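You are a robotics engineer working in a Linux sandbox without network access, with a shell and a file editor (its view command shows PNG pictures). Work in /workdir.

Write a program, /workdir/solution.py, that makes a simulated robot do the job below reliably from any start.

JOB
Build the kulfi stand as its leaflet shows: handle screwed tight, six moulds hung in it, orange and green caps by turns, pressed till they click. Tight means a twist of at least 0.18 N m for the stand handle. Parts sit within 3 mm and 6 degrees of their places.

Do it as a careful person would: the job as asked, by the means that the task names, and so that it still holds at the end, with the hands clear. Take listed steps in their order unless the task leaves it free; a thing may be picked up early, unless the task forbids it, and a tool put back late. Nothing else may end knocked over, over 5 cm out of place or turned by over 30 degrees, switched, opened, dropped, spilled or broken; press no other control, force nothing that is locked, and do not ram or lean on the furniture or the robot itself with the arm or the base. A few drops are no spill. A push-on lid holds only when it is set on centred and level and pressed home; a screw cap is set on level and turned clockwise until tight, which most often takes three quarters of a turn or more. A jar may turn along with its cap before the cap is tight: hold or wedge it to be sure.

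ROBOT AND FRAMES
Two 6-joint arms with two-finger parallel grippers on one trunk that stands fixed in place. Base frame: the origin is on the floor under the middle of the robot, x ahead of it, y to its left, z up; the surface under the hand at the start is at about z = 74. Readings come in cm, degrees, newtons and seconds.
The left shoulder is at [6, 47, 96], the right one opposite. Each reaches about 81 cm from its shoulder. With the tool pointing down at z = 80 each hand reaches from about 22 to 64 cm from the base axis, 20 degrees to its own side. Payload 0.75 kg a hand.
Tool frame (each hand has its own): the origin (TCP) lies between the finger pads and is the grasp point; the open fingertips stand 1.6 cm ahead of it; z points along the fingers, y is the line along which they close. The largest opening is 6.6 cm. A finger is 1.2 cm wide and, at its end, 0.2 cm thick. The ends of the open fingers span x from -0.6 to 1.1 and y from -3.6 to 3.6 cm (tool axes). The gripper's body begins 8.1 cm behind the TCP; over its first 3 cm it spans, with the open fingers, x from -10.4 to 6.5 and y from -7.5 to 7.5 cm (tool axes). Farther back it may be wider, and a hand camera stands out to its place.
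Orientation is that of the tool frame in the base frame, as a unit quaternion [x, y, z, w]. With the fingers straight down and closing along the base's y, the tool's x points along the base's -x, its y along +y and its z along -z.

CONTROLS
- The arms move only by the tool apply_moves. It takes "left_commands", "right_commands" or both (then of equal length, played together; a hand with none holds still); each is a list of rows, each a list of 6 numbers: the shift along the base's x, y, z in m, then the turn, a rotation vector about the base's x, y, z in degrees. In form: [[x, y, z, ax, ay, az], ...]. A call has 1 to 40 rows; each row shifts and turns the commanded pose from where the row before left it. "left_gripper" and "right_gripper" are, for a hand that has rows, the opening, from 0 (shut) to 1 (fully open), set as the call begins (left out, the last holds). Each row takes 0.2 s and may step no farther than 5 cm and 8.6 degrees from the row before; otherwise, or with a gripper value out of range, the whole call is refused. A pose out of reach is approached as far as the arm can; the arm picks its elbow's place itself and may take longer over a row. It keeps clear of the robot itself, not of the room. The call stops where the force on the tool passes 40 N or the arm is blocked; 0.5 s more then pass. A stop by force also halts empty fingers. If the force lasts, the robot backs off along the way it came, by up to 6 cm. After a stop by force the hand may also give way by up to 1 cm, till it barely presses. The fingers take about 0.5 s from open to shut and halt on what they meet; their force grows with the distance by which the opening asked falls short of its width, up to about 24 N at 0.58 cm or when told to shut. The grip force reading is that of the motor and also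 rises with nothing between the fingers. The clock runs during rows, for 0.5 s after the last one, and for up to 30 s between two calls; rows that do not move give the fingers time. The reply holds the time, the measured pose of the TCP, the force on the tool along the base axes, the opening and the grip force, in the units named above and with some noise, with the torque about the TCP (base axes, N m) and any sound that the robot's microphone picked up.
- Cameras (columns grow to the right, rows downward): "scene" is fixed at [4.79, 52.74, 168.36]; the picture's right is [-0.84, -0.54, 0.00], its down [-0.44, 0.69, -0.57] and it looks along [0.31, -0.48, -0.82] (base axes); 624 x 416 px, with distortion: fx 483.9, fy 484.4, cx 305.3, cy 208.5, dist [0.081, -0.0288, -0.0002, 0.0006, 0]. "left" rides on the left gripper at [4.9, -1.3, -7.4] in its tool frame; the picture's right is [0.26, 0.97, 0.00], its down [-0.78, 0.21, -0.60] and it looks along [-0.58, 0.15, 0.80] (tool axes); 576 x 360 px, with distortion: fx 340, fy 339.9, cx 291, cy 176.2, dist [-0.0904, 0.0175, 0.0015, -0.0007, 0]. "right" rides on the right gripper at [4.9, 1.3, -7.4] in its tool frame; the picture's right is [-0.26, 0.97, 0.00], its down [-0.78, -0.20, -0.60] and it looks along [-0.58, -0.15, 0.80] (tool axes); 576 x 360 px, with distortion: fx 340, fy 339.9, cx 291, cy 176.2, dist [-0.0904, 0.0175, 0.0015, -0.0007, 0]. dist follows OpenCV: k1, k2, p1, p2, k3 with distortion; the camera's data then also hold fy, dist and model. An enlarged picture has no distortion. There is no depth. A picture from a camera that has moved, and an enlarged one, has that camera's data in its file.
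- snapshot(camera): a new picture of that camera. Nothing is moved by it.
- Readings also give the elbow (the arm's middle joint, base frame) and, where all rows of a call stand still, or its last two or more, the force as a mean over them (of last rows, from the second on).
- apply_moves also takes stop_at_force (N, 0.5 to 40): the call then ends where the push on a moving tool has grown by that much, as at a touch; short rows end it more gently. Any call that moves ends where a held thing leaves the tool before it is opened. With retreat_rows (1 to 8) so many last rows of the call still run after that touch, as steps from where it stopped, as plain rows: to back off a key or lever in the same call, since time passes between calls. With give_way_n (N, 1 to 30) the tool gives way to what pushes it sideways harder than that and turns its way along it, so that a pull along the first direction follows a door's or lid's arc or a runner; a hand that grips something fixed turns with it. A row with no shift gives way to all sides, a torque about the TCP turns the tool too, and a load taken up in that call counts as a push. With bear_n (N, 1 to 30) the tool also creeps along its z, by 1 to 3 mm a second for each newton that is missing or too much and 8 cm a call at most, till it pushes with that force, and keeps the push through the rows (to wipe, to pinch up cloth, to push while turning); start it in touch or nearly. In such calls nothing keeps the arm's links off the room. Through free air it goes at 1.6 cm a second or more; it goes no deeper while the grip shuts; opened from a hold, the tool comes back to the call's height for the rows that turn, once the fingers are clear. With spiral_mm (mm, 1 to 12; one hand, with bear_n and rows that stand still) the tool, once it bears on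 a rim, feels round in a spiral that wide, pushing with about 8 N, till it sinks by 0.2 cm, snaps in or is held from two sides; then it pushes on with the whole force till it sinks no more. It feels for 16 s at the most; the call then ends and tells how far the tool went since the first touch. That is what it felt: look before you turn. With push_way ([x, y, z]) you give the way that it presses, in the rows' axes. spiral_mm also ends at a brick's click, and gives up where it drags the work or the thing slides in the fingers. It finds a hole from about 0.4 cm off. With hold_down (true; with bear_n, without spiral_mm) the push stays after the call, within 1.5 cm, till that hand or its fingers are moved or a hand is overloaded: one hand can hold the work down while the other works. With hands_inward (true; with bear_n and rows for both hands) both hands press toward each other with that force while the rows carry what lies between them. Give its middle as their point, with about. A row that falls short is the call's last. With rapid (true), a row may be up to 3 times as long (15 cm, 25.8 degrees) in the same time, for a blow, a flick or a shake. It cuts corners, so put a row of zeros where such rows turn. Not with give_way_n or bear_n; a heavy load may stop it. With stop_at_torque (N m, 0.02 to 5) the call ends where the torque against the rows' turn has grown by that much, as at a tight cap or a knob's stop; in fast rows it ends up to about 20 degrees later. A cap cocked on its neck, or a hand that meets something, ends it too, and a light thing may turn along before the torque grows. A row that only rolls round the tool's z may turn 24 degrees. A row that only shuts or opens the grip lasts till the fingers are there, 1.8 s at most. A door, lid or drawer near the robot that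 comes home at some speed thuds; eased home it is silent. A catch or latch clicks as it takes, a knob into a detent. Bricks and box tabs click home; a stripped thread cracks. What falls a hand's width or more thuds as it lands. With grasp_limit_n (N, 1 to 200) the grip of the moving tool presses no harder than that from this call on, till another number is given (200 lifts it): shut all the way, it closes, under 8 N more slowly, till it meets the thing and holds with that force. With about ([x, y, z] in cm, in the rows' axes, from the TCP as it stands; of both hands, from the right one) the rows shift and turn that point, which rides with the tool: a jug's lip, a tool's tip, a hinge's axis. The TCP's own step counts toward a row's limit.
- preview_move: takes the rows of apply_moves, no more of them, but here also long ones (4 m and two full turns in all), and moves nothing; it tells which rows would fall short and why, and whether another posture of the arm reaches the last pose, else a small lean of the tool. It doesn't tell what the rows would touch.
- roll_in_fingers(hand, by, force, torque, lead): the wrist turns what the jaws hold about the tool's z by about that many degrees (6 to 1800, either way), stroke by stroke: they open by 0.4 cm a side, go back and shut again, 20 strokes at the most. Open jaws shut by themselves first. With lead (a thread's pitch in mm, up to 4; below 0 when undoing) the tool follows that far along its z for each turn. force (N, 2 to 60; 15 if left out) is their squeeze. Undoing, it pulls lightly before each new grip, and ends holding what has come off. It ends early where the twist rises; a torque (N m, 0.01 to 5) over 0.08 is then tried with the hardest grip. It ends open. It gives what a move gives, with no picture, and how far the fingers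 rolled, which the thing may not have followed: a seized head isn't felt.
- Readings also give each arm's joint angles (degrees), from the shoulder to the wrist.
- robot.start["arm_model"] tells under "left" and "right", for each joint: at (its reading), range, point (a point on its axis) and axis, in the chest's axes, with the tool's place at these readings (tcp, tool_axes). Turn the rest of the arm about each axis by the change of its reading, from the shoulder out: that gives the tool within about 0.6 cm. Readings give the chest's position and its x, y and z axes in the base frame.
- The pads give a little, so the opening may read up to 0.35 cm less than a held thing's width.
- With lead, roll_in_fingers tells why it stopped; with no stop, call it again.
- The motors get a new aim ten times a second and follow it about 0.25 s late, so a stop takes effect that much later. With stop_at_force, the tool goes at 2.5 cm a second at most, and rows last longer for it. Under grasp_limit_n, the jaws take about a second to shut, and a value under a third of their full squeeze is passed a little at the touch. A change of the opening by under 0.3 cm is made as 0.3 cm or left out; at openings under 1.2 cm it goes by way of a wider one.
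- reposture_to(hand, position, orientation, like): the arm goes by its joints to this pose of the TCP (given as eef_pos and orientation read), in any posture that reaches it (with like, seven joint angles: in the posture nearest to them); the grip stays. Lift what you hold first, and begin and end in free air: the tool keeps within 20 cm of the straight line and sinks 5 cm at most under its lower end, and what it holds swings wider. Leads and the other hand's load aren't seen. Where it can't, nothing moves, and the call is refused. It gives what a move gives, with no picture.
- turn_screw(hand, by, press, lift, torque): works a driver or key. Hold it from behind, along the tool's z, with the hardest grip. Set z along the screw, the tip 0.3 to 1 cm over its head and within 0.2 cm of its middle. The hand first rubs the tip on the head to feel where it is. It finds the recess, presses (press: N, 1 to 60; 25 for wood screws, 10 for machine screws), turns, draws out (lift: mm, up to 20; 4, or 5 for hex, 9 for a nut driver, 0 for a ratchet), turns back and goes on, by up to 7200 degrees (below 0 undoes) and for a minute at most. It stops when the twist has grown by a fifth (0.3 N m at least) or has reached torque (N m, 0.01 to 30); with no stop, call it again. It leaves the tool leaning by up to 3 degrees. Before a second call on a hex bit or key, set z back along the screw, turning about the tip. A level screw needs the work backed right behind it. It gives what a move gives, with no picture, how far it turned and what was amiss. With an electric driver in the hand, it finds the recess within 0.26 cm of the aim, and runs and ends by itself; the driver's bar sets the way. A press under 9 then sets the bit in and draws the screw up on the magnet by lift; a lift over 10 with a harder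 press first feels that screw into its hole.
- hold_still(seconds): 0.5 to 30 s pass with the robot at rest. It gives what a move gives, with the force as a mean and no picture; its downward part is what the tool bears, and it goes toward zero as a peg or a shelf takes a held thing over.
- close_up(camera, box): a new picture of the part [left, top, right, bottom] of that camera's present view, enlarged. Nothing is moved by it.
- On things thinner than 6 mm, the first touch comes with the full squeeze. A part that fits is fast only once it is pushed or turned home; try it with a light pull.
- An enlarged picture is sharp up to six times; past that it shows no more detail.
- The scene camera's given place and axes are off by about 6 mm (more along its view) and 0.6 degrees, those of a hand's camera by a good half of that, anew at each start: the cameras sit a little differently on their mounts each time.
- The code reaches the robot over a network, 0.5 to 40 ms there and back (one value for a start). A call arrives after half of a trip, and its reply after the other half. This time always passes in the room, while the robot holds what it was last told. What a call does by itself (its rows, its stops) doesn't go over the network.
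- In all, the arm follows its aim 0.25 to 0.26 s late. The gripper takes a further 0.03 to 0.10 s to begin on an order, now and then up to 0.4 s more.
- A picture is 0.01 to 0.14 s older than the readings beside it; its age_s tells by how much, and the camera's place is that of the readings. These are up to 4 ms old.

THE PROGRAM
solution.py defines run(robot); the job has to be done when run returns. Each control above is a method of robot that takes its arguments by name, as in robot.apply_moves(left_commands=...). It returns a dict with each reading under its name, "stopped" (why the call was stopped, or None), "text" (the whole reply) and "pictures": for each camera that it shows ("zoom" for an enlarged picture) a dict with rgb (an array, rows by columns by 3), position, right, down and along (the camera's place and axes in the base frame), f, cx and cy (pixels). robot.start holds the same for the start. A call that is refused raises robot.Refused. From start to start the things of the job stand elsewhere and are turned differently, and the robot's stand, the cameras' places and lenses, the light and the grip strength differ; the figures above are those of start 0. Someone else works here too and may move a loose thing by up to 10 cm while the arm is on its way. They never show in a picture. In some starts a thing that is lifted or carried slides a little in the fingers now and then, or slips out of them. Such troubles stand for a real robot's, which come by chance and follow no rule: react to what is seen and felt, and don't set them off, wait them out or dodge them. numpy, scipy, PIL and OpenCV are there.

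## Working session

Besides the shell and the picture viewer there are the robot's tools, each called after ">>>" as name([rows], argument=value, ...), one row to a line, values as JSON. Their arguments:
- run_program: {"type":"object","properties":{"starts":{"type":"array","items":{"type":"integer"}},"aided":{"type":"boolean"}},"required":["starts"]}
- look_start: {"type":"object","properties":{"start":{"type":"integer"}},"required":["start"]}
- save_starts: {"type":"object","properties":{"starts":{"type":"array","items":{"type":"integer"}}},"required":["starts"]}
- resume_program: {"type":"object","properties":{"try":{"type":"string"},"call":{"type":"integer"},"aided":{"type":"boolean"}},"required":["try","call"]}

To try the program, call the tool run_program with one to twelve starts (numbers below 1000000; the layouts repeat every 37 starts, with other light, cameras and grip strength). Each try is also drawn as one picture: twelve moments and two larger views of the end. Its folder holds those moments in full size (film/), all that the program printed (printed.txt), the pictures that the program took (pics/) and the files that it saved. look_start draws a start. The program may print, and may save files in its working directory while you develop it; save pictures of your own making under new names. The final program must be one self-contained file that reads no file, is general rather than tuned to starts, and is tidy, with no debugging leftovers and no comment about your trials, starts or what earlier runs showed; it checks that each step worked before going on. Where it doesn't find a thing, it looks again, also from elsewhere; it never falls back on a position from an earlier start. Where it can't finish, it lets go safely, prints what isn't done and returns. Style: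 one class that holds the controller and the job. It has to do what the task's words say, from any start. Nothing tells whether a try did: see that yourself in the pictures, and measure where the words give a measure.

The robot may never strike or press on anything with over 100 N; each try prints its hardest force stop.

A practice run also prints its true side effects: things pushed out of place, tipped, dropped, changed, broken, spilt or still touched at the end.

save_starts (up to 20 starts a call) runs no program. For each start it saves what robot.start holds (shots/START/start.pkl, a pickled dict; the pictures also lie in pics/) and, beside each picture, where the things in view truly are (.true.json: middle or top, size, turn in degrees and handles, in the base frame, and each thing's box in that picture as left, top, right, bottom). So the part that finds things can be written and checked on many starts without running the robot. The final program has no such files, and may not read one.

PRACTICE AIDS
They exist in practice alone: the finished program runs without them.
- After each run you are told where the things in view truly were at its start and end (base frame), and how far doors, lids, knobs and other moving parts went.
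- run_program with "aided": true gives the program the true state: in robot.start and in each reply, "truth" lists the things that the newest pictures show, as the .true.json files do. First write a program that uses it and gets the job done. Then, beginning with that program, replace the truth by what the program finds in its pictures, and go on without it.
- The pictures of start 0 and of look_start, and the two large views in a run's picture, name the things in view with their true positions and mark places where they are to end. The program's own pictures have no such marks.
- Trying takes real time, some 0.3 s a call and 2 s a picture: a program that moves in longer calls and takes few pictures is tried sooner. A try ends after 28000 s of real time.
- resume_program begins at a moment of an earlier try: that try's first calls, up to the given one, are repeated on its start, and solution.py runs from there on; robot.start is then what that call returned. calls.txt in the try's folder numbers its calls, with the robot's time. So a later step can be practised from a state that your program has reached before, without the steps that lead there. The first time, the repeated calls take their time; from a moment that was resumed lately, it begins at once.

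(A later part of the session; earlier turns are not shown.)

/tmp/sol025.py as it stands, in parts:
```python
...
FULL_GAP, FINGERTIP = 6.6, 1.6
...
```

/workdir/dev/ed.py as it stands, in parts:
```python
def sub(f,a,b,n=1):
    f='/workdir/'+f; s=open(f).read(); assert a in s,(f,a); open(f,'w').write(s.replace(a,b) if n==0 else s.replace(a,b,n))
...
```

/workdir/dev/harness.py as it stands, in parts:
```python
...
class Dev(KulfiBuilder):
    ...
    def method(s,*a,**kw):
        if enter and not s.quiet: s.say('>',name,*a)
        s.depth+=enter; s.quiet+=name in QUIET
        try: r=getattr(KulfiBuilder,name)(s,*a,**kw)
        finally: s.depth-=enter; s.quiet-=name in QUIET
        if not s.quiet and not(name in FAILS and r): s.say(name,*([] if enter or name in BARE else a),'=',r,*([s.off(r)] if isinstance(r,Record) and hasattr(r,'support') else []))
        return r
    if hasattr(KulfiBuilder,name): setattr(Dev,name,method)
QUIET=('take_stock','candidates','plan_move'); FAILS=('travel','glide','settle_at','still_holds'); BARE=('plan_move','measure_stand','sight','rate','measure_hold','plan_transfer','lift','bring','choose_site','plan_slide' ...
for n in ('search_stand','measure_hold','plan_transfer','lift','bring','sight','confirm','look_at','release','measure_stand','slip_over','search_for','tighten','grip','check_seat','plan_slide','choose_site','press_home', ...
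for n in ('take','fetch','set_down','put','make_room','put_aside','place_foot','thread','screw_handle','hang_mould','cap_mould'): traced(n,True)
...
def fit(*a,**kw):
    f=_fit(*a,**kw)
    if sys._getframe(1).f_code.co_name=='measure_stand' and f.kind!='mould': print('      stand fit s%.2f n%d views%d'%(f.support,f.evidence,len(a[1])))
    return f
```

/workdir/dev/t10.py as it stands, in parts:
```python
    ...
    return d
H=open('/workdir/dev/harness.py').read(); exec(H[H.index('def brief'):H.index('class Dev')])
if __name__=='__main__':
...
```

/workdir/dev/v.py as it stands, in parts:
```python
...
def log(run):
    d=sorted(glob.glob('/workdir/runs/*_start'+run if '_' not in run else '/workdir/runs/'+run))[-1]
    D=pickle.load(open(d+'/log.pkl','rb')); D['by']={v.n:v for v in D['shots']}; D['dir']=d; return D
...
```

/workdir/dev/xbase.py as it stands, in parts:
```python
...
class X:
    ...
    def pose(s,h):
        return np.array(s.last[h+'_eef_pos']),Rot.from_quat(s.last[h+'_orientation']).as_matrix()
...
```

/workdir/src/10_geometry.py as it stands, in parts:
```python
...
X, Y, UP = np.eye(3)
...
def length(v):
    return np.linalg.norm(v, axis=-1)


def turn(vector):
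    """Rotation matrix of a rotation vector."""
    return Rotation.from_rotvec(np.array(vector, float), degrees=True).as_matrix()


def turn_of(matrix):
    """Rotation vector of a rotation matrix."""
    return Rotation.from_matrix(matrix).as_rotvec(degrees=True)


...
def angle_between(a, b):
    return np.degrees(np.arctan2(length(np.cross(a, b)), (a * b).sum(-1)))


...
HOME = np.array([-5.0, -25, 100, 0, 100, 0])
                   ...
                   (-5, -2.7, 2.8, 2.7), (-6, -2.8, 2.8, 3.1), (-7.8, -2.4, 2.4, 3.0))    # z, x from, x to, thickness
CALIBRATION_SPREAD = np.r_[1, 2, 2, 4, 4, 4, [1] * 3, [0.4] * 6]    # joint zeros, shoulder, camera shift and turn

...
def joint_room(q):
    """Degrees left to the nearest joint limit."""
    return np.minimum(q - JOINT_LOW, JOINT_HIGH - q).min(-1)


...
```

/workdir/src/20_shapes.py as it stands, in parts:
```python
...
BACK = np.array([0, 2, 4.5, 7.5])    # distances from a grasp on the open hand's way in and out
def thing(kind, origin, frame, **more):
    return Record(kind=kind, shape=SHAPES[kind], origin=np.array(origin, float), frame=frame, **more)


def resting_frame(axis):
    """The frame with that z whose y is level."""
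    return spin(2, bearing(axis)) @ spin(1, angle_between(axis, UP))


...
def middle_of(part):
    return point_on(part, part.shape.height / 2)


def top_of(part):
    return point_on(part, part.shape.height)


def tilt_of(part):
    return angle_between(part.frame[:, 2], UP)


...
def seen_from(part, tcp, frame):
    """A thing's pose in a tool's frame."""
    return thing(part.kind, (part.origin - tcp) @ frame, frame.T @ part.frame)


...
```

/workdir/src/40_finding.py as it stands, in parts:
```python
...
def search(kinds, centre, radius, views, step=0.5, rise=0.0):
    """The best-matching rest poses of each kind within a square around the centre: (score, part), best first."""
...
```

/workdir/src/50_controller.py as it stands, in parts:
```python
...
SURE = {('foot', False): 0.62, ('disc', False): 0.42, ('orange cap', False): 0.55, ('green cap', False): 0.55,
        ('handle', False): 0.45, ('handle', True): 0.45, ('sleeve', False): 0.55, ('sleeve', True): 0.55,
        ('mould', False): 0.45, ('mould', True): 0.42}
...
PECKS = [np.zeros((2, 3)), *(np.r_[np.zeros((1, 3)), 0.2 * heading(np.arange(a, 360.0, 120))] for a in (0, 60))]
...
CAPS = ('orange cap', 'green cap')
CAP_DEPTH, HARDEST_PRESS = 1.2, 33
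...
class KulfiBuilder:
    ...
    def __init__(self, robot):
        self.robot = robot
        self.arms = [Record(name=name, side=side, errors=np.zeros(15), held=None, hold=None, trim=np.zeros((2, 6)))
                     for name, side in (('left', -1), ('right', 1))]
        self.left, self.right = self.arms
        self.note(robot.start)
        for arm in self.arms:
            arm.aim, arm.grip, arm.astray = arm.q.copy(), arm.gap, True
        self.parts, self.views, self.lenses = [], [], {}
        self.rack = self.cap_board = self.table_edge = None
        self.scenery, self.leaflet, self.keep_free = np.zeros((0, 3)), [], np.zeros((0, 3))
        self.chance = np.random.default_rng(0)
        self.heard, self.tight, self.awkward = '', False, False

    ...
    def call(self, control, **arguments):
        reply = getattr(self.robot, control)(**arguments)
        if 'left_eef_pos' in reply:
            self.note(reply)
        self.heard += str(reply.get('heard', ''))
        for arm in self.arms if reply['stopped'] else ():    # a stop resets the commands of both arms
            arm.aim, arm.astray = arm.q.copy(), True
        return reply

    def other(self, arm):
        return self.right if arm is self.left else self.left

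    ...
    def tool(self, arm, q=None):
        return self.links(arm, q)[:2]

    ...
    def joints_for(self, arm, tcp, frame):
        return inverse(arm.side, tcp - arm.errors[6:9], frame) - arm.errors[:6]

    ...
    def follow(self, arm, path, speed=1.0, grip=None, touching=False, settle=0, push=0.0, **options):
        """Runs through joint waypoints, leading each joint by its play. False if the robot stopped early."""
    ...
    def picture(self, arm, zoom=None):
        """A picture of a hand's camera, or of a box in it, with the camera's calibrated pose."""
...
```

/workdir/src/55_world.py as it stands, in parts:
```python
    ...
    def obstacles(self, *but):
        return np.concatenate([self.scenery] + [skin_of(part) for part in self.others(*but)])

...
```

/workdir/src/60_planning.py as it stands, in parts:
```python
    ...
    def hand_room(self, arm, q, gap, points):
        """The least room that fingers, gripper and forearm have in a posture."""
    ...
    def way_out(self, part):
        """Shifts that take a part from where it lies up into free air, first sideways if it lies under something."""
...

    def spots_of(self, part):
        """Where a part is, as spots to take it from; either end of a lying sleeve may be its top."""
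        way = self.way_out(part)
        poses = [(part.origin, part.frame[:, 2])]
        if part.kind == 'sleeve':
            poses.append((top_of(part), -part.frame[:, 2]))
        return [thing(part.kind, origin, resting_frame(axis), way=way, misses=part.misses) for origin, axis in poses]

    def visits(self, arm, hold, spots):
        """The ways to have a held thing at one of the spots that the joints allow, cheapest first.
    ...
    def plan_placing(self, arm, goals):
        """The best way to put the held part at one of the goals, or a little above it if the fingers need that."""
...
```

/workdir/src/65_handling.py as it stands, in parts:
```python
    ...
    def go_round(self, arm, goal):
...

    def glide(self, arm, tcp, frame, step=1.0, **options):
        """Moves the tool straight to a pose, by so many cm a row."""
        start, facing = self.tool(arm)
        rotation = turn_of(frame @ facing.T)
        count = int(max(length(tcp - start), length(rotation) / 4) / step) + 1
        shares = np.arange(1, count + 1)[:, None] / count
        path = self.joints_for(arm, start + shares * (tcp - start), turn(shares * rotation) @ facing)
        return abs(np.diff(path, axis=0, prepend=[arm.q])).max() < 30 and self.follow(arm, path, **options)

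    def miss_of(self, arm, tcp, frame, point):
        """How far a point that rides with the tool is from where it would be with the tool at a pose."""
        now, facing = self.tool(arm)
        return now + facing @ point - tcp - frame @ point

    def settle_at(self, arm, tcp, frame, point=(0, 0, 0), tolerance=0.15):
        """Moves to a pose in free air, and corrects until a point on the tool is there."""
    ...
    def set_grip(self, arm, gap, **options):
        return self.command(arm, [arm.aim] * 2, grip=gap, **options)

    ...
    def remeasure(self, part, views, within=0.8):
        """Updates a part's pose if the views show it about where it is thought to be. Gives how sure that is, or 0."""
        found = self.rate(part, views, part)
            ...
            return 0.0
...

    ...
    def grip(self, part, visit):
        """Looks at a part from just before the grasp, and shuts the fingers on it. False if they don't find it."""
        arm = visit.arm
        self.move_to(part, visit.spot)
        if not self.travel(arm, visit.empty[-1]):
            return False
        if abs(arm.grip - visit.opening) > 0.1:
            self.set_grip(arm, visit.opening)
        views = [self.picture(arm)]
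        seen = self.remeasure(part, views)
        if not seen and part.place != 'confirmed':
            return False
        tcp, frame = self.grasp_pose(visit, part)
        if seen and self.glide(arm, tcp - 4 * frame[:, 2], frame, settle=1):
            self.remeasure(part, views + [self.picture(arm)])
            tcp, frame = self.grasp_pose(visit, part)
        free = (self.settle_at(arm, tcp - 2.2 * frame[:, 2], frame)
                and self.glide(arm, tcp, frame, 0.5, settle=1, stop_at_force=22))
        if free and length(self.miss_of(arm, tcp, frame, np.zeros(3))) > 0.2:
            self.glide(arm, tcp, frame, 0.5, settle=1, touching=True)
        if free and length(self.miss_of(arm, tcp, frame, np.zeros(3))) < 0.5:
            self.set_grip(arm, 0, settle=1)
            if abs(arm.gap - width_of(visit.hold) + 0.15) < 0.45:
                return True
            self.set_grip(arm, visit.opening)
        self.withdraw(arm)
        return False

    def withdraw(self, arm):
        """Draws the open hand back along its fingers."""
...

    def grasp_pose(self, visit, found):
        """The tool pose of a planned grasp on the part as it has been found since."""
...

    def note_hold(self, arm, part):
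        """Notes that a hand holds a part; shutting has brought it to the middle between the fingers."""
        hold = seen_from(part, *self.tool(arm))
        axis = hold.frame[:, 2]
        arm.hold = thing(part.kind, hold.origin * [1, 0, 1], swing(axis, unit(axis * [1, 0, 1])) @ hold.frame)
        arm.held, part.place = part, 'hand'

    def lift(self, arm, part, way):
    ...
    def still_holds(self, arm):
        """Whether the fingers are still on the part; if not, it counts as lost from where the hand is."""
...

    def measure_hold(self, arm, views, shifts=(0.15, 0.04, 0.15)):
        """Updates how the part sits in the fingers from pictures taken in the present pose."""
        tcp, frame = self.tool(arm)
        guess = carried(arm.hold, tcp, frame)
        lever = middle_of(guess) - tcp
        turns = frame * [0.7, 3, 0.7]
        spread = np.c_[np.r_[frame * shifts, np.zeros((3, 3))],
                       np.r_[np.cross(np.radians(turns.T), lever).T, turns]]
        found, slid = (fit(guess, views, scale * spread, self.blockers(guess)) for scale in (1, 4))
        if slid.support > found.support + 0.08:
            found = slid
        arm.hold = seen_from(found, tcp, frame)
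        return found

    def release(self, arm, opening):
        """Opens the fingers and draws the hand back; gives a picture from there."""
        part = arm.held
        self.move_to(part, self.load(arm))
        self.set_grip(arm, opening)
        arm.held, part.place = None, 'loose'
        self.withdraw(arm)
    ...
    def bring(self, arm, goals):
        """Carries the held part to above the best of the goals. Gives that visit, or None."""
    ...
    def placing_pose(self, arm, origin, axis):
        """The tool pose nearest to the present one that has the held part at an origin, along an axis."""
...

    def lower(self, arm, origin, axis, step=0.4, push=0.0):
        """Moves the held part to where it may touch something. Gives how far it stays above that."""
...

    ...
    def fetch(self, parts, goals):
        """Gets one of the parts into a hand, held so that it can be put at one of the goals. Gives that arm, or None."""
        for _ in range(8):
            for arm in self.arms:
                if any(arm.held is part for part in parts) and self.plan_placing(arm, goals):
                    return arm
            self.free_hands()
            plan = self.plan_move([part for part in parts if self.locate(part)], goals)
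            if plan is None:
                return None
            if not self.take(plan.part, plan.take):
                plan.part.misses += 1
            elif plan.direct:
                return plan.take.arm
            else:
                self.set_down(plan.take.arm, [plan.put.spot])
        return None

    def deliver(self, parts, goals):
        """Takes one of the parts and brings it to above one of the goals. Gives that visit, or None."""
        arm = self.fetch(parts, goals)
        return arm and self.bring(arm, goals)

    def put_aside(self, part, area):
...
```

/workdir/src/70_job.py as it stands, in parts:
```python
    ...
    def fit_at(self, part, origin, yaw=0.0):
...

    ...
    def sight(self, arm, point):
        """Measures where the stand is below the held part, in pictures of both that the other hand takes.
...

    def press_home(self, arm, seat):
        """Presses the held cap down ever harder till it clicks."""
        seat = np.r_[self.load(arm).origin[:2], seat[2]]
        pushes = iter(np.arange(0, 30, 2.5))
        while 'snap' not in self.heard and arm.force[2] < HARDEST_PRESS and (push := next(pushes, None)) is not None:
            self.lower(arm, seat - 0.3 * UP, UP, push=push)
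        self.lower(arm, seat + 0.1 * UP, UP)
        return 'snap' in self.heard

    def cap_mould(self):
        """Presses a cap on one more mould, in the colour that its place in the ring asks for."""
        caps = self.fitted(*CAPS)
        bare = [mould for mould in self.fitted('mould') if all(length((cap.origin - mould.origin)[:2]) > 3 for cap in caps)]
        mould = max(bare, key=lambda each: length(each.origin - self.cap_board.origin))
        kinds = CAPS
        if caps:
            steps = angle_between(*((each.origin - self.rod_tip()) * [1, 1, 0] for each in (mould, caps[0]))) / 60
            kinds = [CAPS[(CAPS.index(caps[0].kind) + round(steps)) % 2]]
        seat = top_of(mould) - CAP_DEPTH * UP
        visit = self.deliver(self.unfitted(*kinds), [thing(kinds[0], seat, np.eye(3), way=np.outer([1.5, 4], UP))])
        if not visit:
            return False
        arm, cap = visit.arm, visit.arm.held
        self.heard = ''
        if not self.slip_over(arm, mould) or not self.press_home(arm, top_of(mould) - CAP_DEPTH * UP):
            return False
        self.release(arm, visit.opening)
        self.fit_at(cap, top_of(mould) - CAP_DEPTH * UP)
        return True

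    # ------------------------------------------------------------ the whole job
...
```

```bash
cd /workdir && ./q 028 2 1095 1165 'look_at\|CHECKP\| confirm\| sight\|lift = True\|take\| fetch\|release\|search_for\|rate\|stand' | cut -c1-120; cat dev/t23.py; python3 dev/t23.py 028 | head -70
```

```text
[1096 1302s] lower [37.46 -1.79 83.42] = 1.10 F [1.2 -0.5 17.6]
[1099 1304s] measure_hold = green cap[37.59 -1.8 88.85] t0.5 s0.93 d0.03 off[-0.11 -0.6 0.15] tilt1
[1109 1310s] lower [37.46 -1.79 83.42] = 0.60 F [1.4 1.8 12.9]
[1109 1310s] slip_over = True
[1111 1312s] lower [37.49 -1.68 83.02] 0.00 = 0.74 F [-5.8 -9.2 6.1]
[1113 1313s] lower [37.49 -1.68 83.02] 2.50 = 0.73 F [-6.1 -9.1 11.6]
[1115 1314s] lower [37.49 -1.68 83.02] 5.00 = 0.72 F [-9. -13.9 16.2]
[1117 1315s] lower [37.49 -1.68 83.02] 7.50 = 0.71 F [-5.8 -6. 19.6]
[1119 1316s] lower [37.49 -1.68 83.02] 10.00 = 0.70 F [-2.8 -4.1 21.8]
[1121 1317s] lower [37.49 -1.68 83.02] 12.50 = 0.69 F [0.1 -0.6 26.1]
[1123 1318s] lower [37.49 -1.68 83.02] 15.00 = 0.65 F [-2. -3.9 30.9]
[1125 1319s] lower [37.49 -1.68 83.02] 17.50 = 0.60 F [-3.6 -4.2 28.2]
[1127 1320s] lower [37.49 -1.68 83.02] 20.00 = 0.58 F [-1.7 -0.4 30.9]
[1129 1322s] lower [37.49 -1.68 83.02] 22.50 = 0.58 F [-1.2 -4.2 33.3]
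[1131 1323s] lower [37.49 -1.68 83.42] = 0.21 F [4. 4.2 11.1]
[1131 1323s] press_home = False
[1131 1323s] cap_mould = False
[1137 1331s] > cap_mould
[1138 1331s] measure_hold = green cap[37.55 -1.6 84.5] t7.6 s0.92 d0.03 off[-0.05 -0.6 0.1] tilt8
[1141 1334s] measure_hold = green cap[37.36 -1.6 88.18] t0.4 s0.89 d0.03 off[-0.04 -0.6 0.08] tilt1
[1141 1334s] bring = visit(right lean-9 tilt9 az-90 c1.11 o6.4)
[1147 1345s] measure_hold = green cap[37.47 -1.5 88.34] t0.5 s0.72 d0.04 off[0.07 -0.4 0.24] tilt1
[1151 1348s] lower [37.44 -1.79 83.3] = 0.16 F [0.9 1.6 2.7]
[1151 1348s] slip_over = True
[1153 1349s] lower [37.54 -1.81 82.9] 0.00 = 0.53 F [-5.7 -8. 5.]
[1155 1350s] lower [37.54 -1.81 82.9] 2.50 = 0.51 F [1.3 -0.4 11.]
[1157 1352s] lower [37.54 -1.81 82.9] 5.00 = 0.50 F [-3. -2.3 12.9]
[1159 1353s] lower [37.54 -1.81 82.9] 7.50 = 0.48 F [0.7 1.4 15.1]
[1161 1354s] HEARD snap
[1161 1354s] lower [37.54 -1.81 82.9] 10.00 = 0.38 F [0.9 0.5 18.1]
[1163 1355s] lower [37.54 -1.81 83.3] = 0.01 F [-1.1 -0.8 5.6]
[1163 1355s] press_home = True
import re,glob,sys
for f in sorted(glob.glob('/workdir/runs/%s_start*/printed.txt'%sys.argv[1])):
    cur=[]; last=None; out=[]
    for l in open(f):
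        m=re.search(r'lower \[(.*?)\] +([\d.]*) = (\S+) F \[(.*?)\]',l)
        if m:
            p=list(map(float,m[1].split())); F=float(m[4].split()[2])
            if m[2]: 
                if not cur: cur.append('in%.2f d%.2f:'%(last[1],((p[0]-last[0][0])**2+(p[1]-last[0][1])**2)**.5))
                cur.append('%.2f/%.0f'%(float(m[3]),F))
            else: last=(p,float(m[3]))
        if 'press_home =' in l: print(f.split('/')[3][4:],l.split()[0],' '.join(cur[:9]),l.split()[-1][0]); cur=[]
start0 [730 in0.05 d0.04: 0.41/13 0.41/13 0.42/14 0.28/18 T
start0 [783 in0.06 d0.06: 0.44/7 0.41/12 0.40/14 0.31/14 T
start0 [839 in0.02 d0.03: 0.40/6 0.36/15 0.36/16 0.36/18 0.28/18 T
start0 [889 in0.10 d0.01: 0.51/7 0.41/14 T
start0 [931 in0.12 d0.08: 0.37/10 T
start0 [990 in0.20 d0.11: 0.60/7 0.56/15 0.49/15 T
start2 [838 in0.09 d0.11: 0.47/9 0.46/11 0.45/13 0.45/18 0.35/20 T
start2 [895 in0.18 d0.00: 0.49/13 0.48/12 0.47/13 0.47/16 0.47/18 0.38/22 T
start2 [952 in0.01 d0.03: 0.38/15 0.39/8 0.37/11 0.36/14 0.34/17 0.27/20 T
start2 [1054 in0.06 d0.05: 0.48/4 0.43/12 0.47/6 0.45/8 0.45/8 0.43/11 0.42/15 0.42/17 T
start2 [1131 in0.60 d0.11: 0.74/6 0.73/12 0.72/16 0.71/20 0.70/22 0.69/26 0.65/31 0.60/28 F
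start2 [1163 in0.16 d0.10: 0.53/5 0.51/11 0.50/13 0.48/15 0.38/18 T
start2 [1219 in0.11 d0.06: 0.45/11 0.45/11 0.43/13 0.35/21 T
start3 [610 in0.15 d0.16: 0.50/8 0.51/11 0.41/15 T
start3 [674 in0.10 d0.04: 0.41/2 0.37/13 0.37/10 0.37/12 0.35/16 0.26/25 T
start3 [769 in0.05 d0.12: 0.42/5 0.39/12 0.31/10 T
start3 [820 in0.12 d0.00: 0.39/10 0.37/14 0.37/14 0.24/18 T
start3 [866 in0.41 d0.03: 0.48/6 0.35/14 T
start3 [922 in0.18 d0.04: 0.55/11 0.54/15 0.52/15 0.31/16 T
start5 [771 in0.10 d0.14: 0.42/14 0.41/15 0.41/14 0.30/20 T
start5 [815 in0.13 d0.10: 0.52/8 0.49/17 0.36/20 T
start5 [857 in-0.10 d0.16: 0.25/12 0.17/10 T
start5 [907 in0.21 d0.13: 0.49/9 T
start5 [952  T
start5 [999 in0.16 d0.04: 0.53/11 0.51/11 0.49/16 0.36/21 T
start6 [663 in0.24 d0.08: 0.38/4 0.29/12 0.29/13 0.29/14 0.29/17 0.19/19 T
start6 [735 in0.38 d0.23: 0.80/14 0.81/11 0.77/20 0.77/20 0.76/19 0.18/23 0.17/21 -1.77/15 F
start6 [862 in0.38 d0.25: 0.78/2 0.77/9 0.75/19 0.76/17 0.75/23 0.55/23 0.24/22 -1.79/19 F
```

```bash
cd /workdir && python3 - <<'EOF'
import re,glob,collections,numpy as np
S=collections.defaultdict(list)
for f in sorted(glob.glob('runs/02[58]_start*/printed.txt')):
    L=open(f).read().split('\n')
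    for i,l in enumerate(L):
        m=re.search(r'^\[(\d+).*measure_hold = (\w+)( cap)?\[.*? t([\d.]+) s([\d.]+) d(\S+) off\[(.*?)\] tilt(\S+)',l)
        if m:
            obs=any('sight =' in x for x in L[i+1:i+4])
            S[('cap' if m[3] else m[2]),obs].append((float(m[5]),f.split('/')[1][4:]+':'+m[1],float(m[4])-float(m[8])))
for k,v in sorted(S.items()):
    v.sort(); s=np.array([x[0] for x in v]); print(k,len(v),np.percentile(s,[10,50,90]).round(2),[(x[0],x[1],round(x[2])) for x in v[:5]])
EOF
grep -n "flip\|0.86" runs/028_start6/printed.txt | head -3; ./q 028 6 870 1100 'look_at\|CHECKP\| sight\|lift = True\| fetch\|stand\|lower' | grep -n 'green' | cut -c1-130 | head -40
```

```text
('cap', False) 113 [0.81 0.9  0.97] [(0.17, 'start6:742', -7), (0.24, 'start6:784', -91), (0.25, 'start6:788', -98), (0.39, 'start6:752', 26), (0.41, 'start6:757', -38)]
('cap', True) 50 [0.8  0.87 0.91] [(0.72, 'start2:1147', 0), (0.77, 'start0:923', 0), (0.77, 'start27:1209', 0), (0.77, 'start27:966', 1), (0.79, 'start0:967', 0)]
('disc', False) 27 [0.36 0.42 0.89] [(0.33, 'start6:205', 0), (0.36, 'start3:204', 0), (0.36, 'start3:209', 0), (0.36, 'start6:211', 0), (0.37, 'start0:203', 0)]
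('disc', True) 24 [0.44 0.82 0.85] [(0.41, 'start6:223', 0), (0.42, 'start6:216', 0), (0.43, 'start6:246', 0), (0.45, 'start3:216', 0), (0.46, 'start4:512', 0)]
('handle', False) 29 [0.62 0.74 0.86] [(0.61, 'start1:517', 0), (0.61, 'start4:554', -1), (0.62, 'start3:257', 0), (0.62, 'start6:299', -2), (0.64, 'start4:573', 0)]
('handle', True) 10 [0.67 0.7  0.78] [(0.65, 'start0:350', 1), (0.67, 'start0:328', 1), (0.67, 'start27:316', 1), (0.68, 'start5:324', 0), (0.69, 'start6:305', 0)]
('mould', False) 120 [0.57 0.68 0.73] [(0.5, 'start6:466', -1), (0.51, 'start27:465', 0), (0.51, 'start6:459', -1), (0.51, 'start6:559', 5), (0.52, 'start2:249', 0)]
('mould', True) 7 [0.58 0.66 0.69] [(0.56, 'start1:857', 0), (0.6, 'start6:473', -1), (0.65, 'start6:610', 0), (0.66, 'start27:473', 0), (0.66, 'start27:632', 0)]
('sleeve', False) 20 [0.69 0.84 0.87] [(0.67, 'start6:148', -1), (0.68, 'start6:147', 0), (0.69, 'start2:315', -1), (0.73, 'start0:281', 0), (0.73, 'start4:442', 1)]
('sleeve', True) 11 [0.79 0.88 0.9 ] [(0.75, 'start0:151', 0), (0.79, 'start27:175', 0), (0.79, 'start4:450', 0), (0.82, 'start27:153', 0), (0.82, 'start3:158', 0)]
290:[622 719s]  measure_hold = green cap[ 39.41 -37.14  80.41] t0.1 s0.86 d0.03 off[-0.09  0.46  0.31] tilt0
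409:[812 923s]    rate orange cap[ 39.62 -37.29  75.99] t0.9 s0.86 r1.52 d0.02 n221 [-0.08  0.51  0.39]
```

```bash
cd /workdir && grep -h "measure_hold = disc" runs/028_start2/printed.txt runs/028_start3/printed.txt | cut -c1-90 | head -8; cd dev && python3 v.py 028_start0 209 217 213r 239
```

```text
[364 447s]  measure_hold = disc[ 61.93 -32.19  80.52] t0.4 s0.84 d0.03 off[-0.27 -0.79 -0.
[367 452s]  measure_hold = disc[38.82  3.95 93.4 ] t0.6 s0.84 d0.03 off[ 0.02 -0.55  0.2 ]
[375 464s]  measure_hold = disc[38.97  3.96 93.52] t0.5 s0.69 d0.02 off[ 0.17 -0.54  0.22]
[204 235s]  measure_hold = disc[ 63.05 -24.58  80.84] t0.1 s0.36 d0.03 off[-0.25  0.12  0.
[209 244s]  measure_hold = disc[43.03  8.11 93.14] t0.6 s0.36 d0.04 off[-0.27  0.11  0.24]
[216 256s]  measure_hold = disc[43.05  8.03 92.99] t0.7 s0.45 d0.02 off[-0.25  0.03  0.09]Traceback (most recent call last):
  File "/workdir/dev/v.py", line 20, in <module>
    v=shot(D,int(a.rstrip('r'))); z=(1 if len(sys.argv)>4 else 1.5)*576/v.rgb.shape[1] if len(sys.argv)>3 else 1152/v.rgb.shape[1]
  File "/workdir/dev/v.py", line 8, in shot
    v=D['by'][n]
      ~~~~~~~^^^
KeyError: 213
```

View /workdir/tmp/a.png

```text
The path /workdir/tmp/a.png does not exist. Please provide a valid path.
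```

```bash
cd /workdir/dev && python3 v.py 028_start0 209 209r 217 239
```

```text
(no output)
```

View /workdir/tmp/a.png

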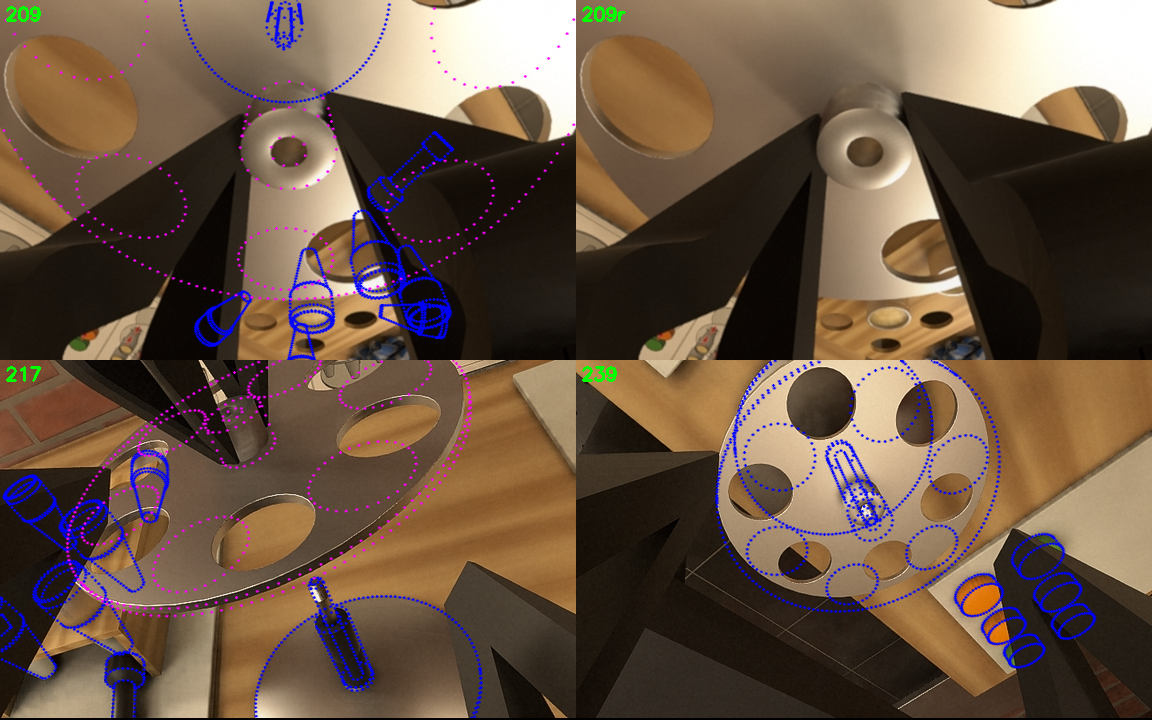

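```bash
cd /workdir && python3 - <<'EOF'
import sys; sys.path.insert(0,'dev')
from ed import *
method('src/60_planning.py','spots_of','''
    def spots_of(self, part):
        """Where a part is, as spots to take it from; either end of a lying sleeve may be its top."""
        way = self.way_out(part)
        poses = [(part.origin, part.frame if part.kind == 'disc' else resting_frame(part.frame[:, 2]))]
        if part.kind == 'sleeve':
            poses.append((top_of(part), resting_frame(-part.frame[:, 2])))
        return [thing(part.kind, *pose, way=way, misses=part.misses) for pose in poses]
''')
sub('src/50_controller.py',"""        self.heard += str(reply.get('heard', ''))
""","""        self.said = reply['text']
        self.heard += str(reply.get('heard', ''))
""")
sub('src/50_controller.py',"self.heard, self.tight, self.awkward = '', False, False","self.said, self.heard, self.tight, self.awkward = '', '', False, False")
method('src/65_handling.py','glide','''
    def glide(self, arm, tcp, frame, step=1.0, **options):
        """Moves the tool straight to a pose, by so many cm a row. The other hand makes way if it has to."""
        start, facing = self.tool(arm)
        rotation = turn_of(frame @ facing.T)
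        count = int(max(length(tcp - start), length(rotation) / 4) / step) + 1
        shares = np.arange(1, count + 1)[:, None] / count
        path = self.joints_for(arm, start + shares * (tcp - start), turn(shares * rotation) @ facing)
        if abs(np.diff(path, axis=0, prepend=[arm.q])).max() > 30:
            return False
        return self.follow(arm, path, **options) or (
            'other arm' in self.said and self.go_round(self.other(arm), HOME) and self.follow(arm, path, **options))
''')
sub('src/65_handling.py','''        tcp, frame = self.grasp_pose(visit, part)
        if seen and self.glide(arm, tcp - 4 * frame[:, 2], frame, settle=1):
            self.remeasure(part, views + [self.picture(arm)])
            tcp, frame = self.grasp_pose(visit, part)
        free = (self.settle_at(arm, tcp - 2.2 * frame[:, 2], frame)
''','''        tcp, frame = self.grasp_pose(visit, part)
        if seen and self.suits(visit, part) and self.glide(arm, tcp - 4 * frame[:, 2], frame, settle=1):
            self.remeasure(part, views + [self.picture(arm)])
            tcp, frame = self.grasp_pose(visit, part)
        free = (self.suits(visit, part) and self.settle_at(arm, tcp - 2.2 * frame[:, 2], frame)
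''')
sub('src/65_handling.py','''    def note_hold(self''','''    def suits(self, visit, found):
        """Whether a planned grasp still suits the arm for the part as it has been found since."""
        tcp, frame = self.grasp_pose(visit, found)
        qs = self.joints_for(visit.arm, tcp - BACK[:, None] * frame[:, 2], frame)
        return (joint_room(qs).min() > -3 and abs(qs - visit.empty).max() < 25
                and self.hand_room(visit.arm, qs[0], visit.opening, self.obstacles(found)) > -0.4)

    def note_hold(self''')
sub('src/65_handling.py','''        arm.held, part.place = part, 'hand'
''','''        arm.held, arm.width, part.place = part, arm.gap, 'hand'
''')
method('src/65_handling.py','measure_hold','''
    def measure_hold(self, arm, views, shifts=(0.15, 0.04, 0.15)):
        """Updates how the part sits in the fingers from pictures taken in the present pose. Gives where it is."""
        tcp, frame = self.tool(arm)
        guess, blockers = self.load(arm), self.blockers(self.load(arm))
        turns = frame * [0.7, 3, 0.7]
        spread = np.c_[np.r_[frame * shifts, np.zeros((3, 3))],
                       np.r_[np.cross(np.radians(turns.T), middle_of(guess) - tcp).T, turns]]
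        found, slid = (fit(guess, views, scale * spread, blockers) for scale in (1, 4))
        if slid.support > found.support + 0.08:
            found = slid
        if found.support < SURE[guess.kind, False] + 0.05:
            guesses = [thing(guess.kind, tcp + rotation @ (guess.origin - tcp) + slide * frame[:, 2], rotation @ guess.frame)
                       for rotation in turn(np.outer([-40, -20, 0, 20, 40], frame[:, 1])) for slide in (-1.3, 0, 1)]
            slid = max((fit(each, views, 3 * spread, blockers) for each in guesses), key=lambda each: each.support)
            found = slid if slid.support > found.support + 0.15 else found
        arm.hold = seen_from(found, tcp, frame)
        arm.sure = found.support > SURE[guess.kind, False] - 0.05 and abs(arm.gap - arm.width) < 0.7
        return found
''')
sub('src/65_handling.py','''                if any(arm.held is part for part in parts) and self.plan_placing(arm, goals):''','''                if any(arm.held is part for part in parts) and arm.sure and self.plan_placing(arm, goals):''')
sub('src/65_handling.py','''        return arm and self.bring(arm, goals)
''','''        visit = arm and self.bring(arm, goals)
        return visit if visit and arm.sure else None
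''')
sub('src/65_handling.py','''        arm.held, arm.width, part.place = part, arm.gap, 'hand'
''','''        arm.held, arm.width, arm.sure, part.place = part, arm.gap, True, 'hand'
''')
method('src/70_job.py','slip_over','''
    def sinks_over(self, arm, tip):
        """Lowers the held part over a tip. True if it is seen to go down, and a cap to stay level."""
        self.settle_at(arm, *self.placing_pose(arm, tip + 0.4 * UP, UP), arm.hold.origin, 0.12)
        if self.lower(arm, tip - 1.1 * UP, UP, 0.3) > 0.68 or not self.still_holds(arm):
            return False
        hold = arm.hold
        load = self.measure_hold(arm, [self.picture(arm)])
        arm.hold = hold
        return load.origin[2] < tip[2] - 0.35 and (tilt_of(load) < 4 or load.kind not in CAPS)

    def slip_over(self, arm, base):
        """Gets the held part onto the top of the rod or of a mould, taking aim anew till that enters it."""
        hover, hold = self.load(arm).origin, arm.hold
        for shifts in PECKS:
            if not self.sight(arm, top_of(base)):
                break
            for tip in top_of(base) + shifts:
                if self.sinks_over(arm, tip):
                    return True
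                self.glide(arm, *self.placing_pose(arm, tip + 3 * UP, UP), settle=1)
                if not self.still_holds(arm):
                    return False
                self.measure_hold(arm, [self.picture(arm)])
                if not arm.sure or angle_between(arm.hold.frame[:, 2], hold.frame[:, 2]) > 12:
                    return False
            self.glide(arm, *self.placing_pose(arm, hover, UP), settle=1)
        return False
''')
method('src/70_job.py','press_home','''
    def press_home(self, arm, seat):
        """Presses a cap down ever harder till it clicks, or till the fingers slide on it."""
        seat = np.r_[self.load(arm).origin[:2], seat[2]]
        for push in np.arange(0, 30, 2.5):
            if ('snap' in self.heard or arm.force[2] > HARDEST_PRESS
                    or self.lower(arm, seat - 0.3 * UP, UP, push=push) < -0.2):
                break
        self.lower(arm, seat + 0.1 * UP, UP)
        return 'snap' in self.heard

    def press_from_above(self, arm, cap, seat):
        """Presses a cap that lies level on its mould with the tips of the shut fingers."""
        if not self.remeasure(cap, [self.picture(arm)], 2.5) or length(cap.origin - seat) > 0.6 or tilt_of(cap) > 6:
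            return False
        frame = self.tool(arm)[1]
        arm.hold = thing(cap.kind, FINGERTIP - cap.shape.height * UP @ frame, frame.T)
        self.set_grip(arm, 0)
        if self.settle_at(arm, *self.placing_pose(arm, seat + UP, UP)):
            self.press_home(arm, seat)
        self.withdraw(arm)
        return 'snap' in self.heard
''')
sub('src/70_job.py','''        if not self.slip_over(arm, mould) or not self.press_home(arm, top_of(mould) - CAP_DEPTH * UP):
            return False
        self.release(arm, visit.opening)
        self.fit_at(cap, top_of(mould) - CAP_DEPTH * UP)
        return True
''','''        if not self.slip_over(arm, mould):
            return False
        seat = top_of(mould) - CAP_DEPTH * UP
        clicked = self.press_home(arm, seat)
        self.release(arm, visit.opening)
        if clicked or self.press_from_above(arm, cap, seat):
            self.fit_at(cap, seat)
        else:
            cap.place = 'doubtful'
        return cap.place == 'fitted'
''')
sub('src/10_geometry.py','''CALIBRATION_SPREAD''','''FINGERTIP = np.array([0.3, 0, 1.6])
CALIBRATION_SPREAD''')
sub('dev/harness.py',"'choose_site','press_home','inspect')","'choose_site','press_home','press_from_above','sinks_over','inspect')")
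sub('dev/harness.py',"FAILS=('travel',","FAILS=('suits','travel',")
sub('dev/harness.py',"'grip','press_home')","'grip','press_home','press_from_above','sinks_over','suits')")
EOF
grep -n "ck_\|CHECKP" runs/028_start3/printed.txt | tail -9; ls runs/028_start6/ck_*; python3 dev/tr.py 028_start6 735 1200 green | tail -12 | cut -c1-200
```

```text
290:[616 698s] CHECKPOINT press
324:[680 761s] CHECKPOINT press
335:[688 785s] CHECKPOINT press
367:[727 837s] CHECKPOINT press
397:[775 900s] CHECKPOINT press
427:[826 951s] CHECKPOINT press
455:[872 1002s] CHECKPOINT press
488:[928 1061s] CHECKPOINT end
500:[939 1080s] CHECKPOINT end
runs/028_start6/ck_128_sleeve.pkl
runs/028_start6/ck_190_disc.pkl
runs/028_start6/ck_242_handle.pkl
runs/028_start6/ck_290_screw.pkl
runs/028_start6/ck_368_hang.pkl
runs/028_start6/ck_450_hang.pkl
runs/028_start6/ck_484_hang.pkl
runs/028_start6/ck_512_hang.pkl
runs/028_start6/ck_545_hang.pkl
runs/028_start6/ck_577_hang.pkl
runs/028_start6/ck_607_press.pkl
runs/028_start6/ck_669_press.pkl
runs/028_start6/ck_798_press.pkl
runs/028_start6/ck_98_stand.pkl
738 [('reen cap', [32.4, -42.3, 75.6], -105.0, 0), ('reen cap', [39.4, -19.1, 75.6], 136.0, 0), ('reen cap', [29.4, 3.4, 84.0], 28.0, 0)]
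767 [('reen cap', [32.4, -41.8, 75.5], -107.0, 19), ('reen cap', [39.7, -18.2, 75.6], 135.0, 0), ('reen cap', [29.4, 3.4, 84.0], 28.0, 0)]
784 [('reen cap', [31.9, -41.3, 77.6], 167.0, 96), ('reen cap', [39.9, -17.9, 75.6], 136.0, 0), ('reen cap', [29.4, 3.4, 84.0], 28.0, 0)]
788 [('reen cap', [47.9, -24.1, 81.0], -175.0, 99), ('reen cap', [39.9, -17.9, 75.6], 136.0, 0), ('reen cap', [29.4, 3.4, 84.0], 28.0, 0)]
798 [('reen cap', [47.9, -23.5, 77.2], -152.0, 90), ('reen cap', [39.9, -17.9, 75.6], 136.0, 0), ('reen cap', [29.4, 3.4, 84.0], 28.0, 0)]
```

```bash
cd /workdir/dev && python3 - <<'EOF'
import pickle,sys
sys.path.insert(0,'/workdir')
from v import *
D=log('028_start6'); print([n for n in D['by'] if 765<n<830])
EOF
python3 v.py 028_start6 771 774 784r 798r
```

```text
[767, 770, 773, 784, 788, 798, 802, 805, 809, 812, 820, 823, 827]Traceback (most recent call last):
  File "/workdir/dev/v.py", line 20, in <module>
    v=shot(D,int(a.rstrip('r'))); z=(1 if len(sys.argv)>4 else 1.5)*576/v.rgb.shape[1] if len(sys.argv)>3 else 1152/v.rgb.shape[1]
  File "/workdir/dev/v.py", line 8, in shot
    v=D['by'][n]
      ~~~~~~~^^^
KeyError: 771
```

View /workdir/tmp/a.png

```text
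The path /workdir/tmp/a.png does not exist. Please provide a valid path.
```

```bash
cd /workdir/dev && python3 v.py 028_start6 770 773 784r 788r 798r 802r
```

```text
(no output)
```

View /workdir/tmp/a.png

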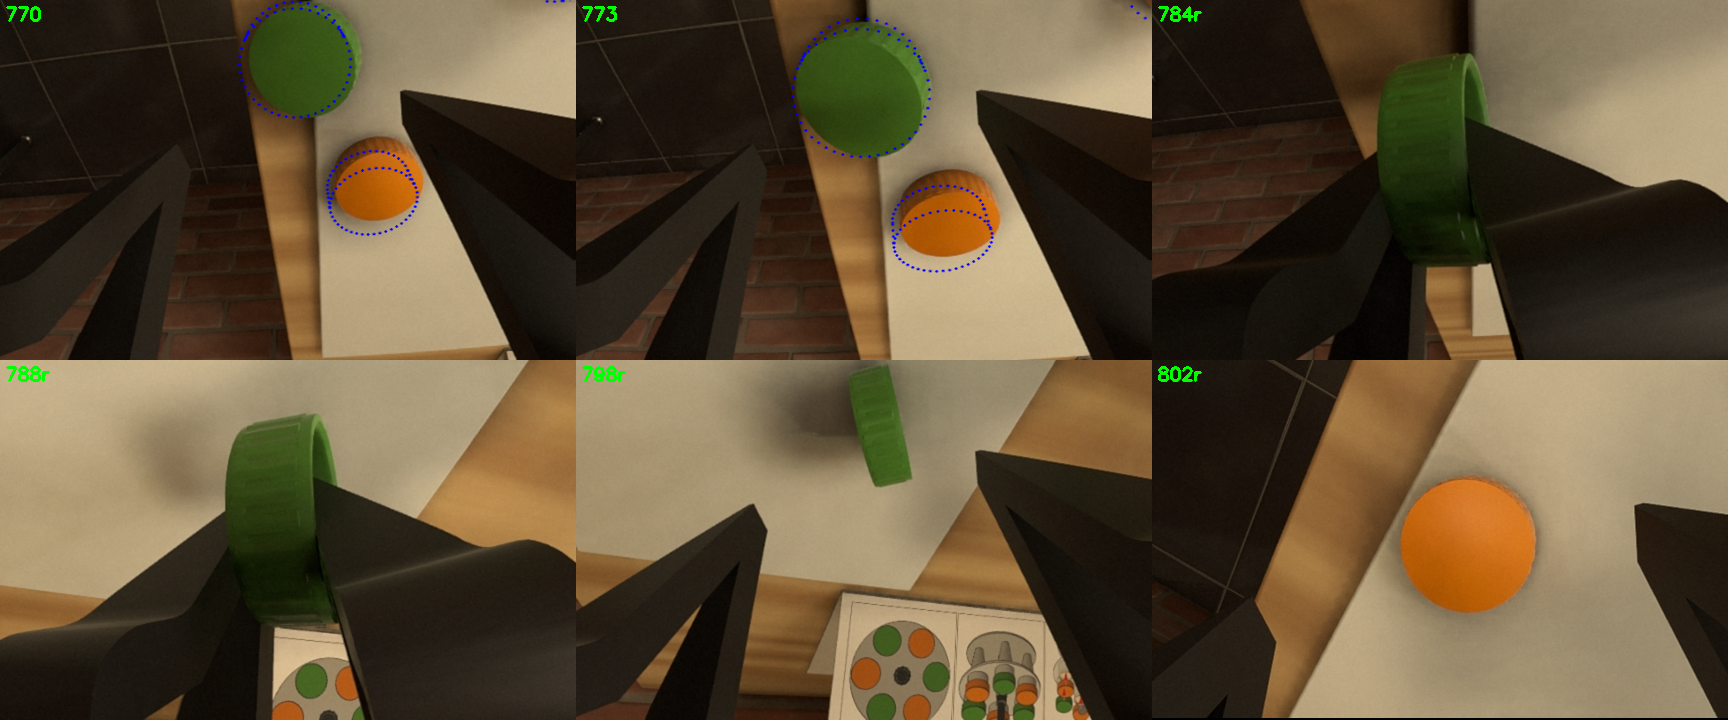

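```bash
cd /workdir && grep -l "left the tool" runs/*/printed.txt; grep -h "left the tool" runs/*/printed.txt | cut -c1-80; W=120 ./q 028 5 436 470 'look_at\|CHECKP\| sight\|rate' | head -30; n=$(grep "left the tool" runs/025_start1/printed.txt | head -1 | sed 's/^\[\([0-9]*\).*/\1/'); W=120 ./q 025 1 $((n-15)) $((n+25)) 'look_at\|CHECKP\| sight\|rate' | head -24
```

```text
runs/023_start27/printed.txt
runs/025_start1/printed.txt
runs/028_start5/printed.txt
runs/028_start6/printed.txt
[651 658s]    STOPPED apply_moves stopped in row 8 (left hand): the held thing l
[811 914s]    STOPPED apply_moves stopped in row 6 (left hand): the held thing l
[448 517s]    STOPPED apply_moves stopped in row 12 (left hand): the held thing 
[782 896s]     STOPPED apply_moves stopped in row 3 (right hand): the held thing
[443 510s] grip = True
[445 513s] lift = True
[445 513s] take = True
[445 513s] > set_down left [mould[53.75 0.5 75.81] t79.0]
[446 513s] measure_hold = mould[59.95 43.79 80.68] t76.5 s0.69 d0.03 off[-0.85 0.59 -0.02] tilt77
[448 517s] STOPPED apply_moves stopped in row 12 (left hand): the held thing left the tool; the commanded pose is now th
[448 517s] travel left [38.73 58.3 47.35 25.41 52.43 32.64] = False
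[449 518s] still_holds left = False
[449 518s] bring = None
[449 518s] set_down = False
[452 521s] resync left
[463 536s] resync left
[464 536s] candidates = [mould[64.48 48.01 76.06] t90.3 s0.54 r1.26 d0.04, mould[60.59 27.75 76.3] t87.8 s0.50 r1.09 d0.
[470 545s] confirm = None
[470 545s] search_for = True
[470 545s] plan_move = plan(16.05 visit(left lean90 tilt0 az-87 c4.48 o5.3) -> visit(left lean90 tilt32 az-135 c10.18 o5
[470 545s] > take mould[64.47 48.01 76.03] t89.9 visit(left lean90 tilt0 az-87 c4.48 o5.3)
[798 899s] release left 5.80 = pic798
[798 899s] put = True
[798 899s] hang_mould = True
[798 899s] > hang_mould
[798 899s] > fetch [mould[53.15 17.39 79.7] t0.3] [mould[30.76 5.81 80.13] t0.0]
[798 899s] plan_move = plan(0.81 visit(left lean-10 tilt10 az156 c0.17 o5.8) -> visit(left lean-10 tilt10 az75 c0.22 o5.
[798 899s] > take mould[53.15 17.39 79.7] t0.3 visit(left lean-10 tilt10 az156 c0.17 o5.8)
[809 912s] grip = True
[811 914s] STOPPED apply_moves stopped in row 6 (left hand): the held thing left the tool; the commanded pose is now the
[812 915s] still_holds left = False
[812 915s] lift = False
[812 915s] take = False
[815 918s] resync left
[826 935s] candidates = [mould[53.14 17.5 79.46] t0.9 s0.61 r1.32 d0.04, mould[56.45 24.82 75.75] t90.0 s0.38 r0.72 d0.1
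[832 945s] confirm = None
[832 945s] search_for = True
[832 945s] plan_move = plan(0.95 visit(left lean10 tilt11 az71 c0.30 o5.8) -> visit(left lean10 tilt10 az-105 c0.24 o5.8
[832 945s] > take mould[53.16 17.59 79.56] t0.9 visit(left lean10 tilt11 az71 c0.30 o5.8)
```

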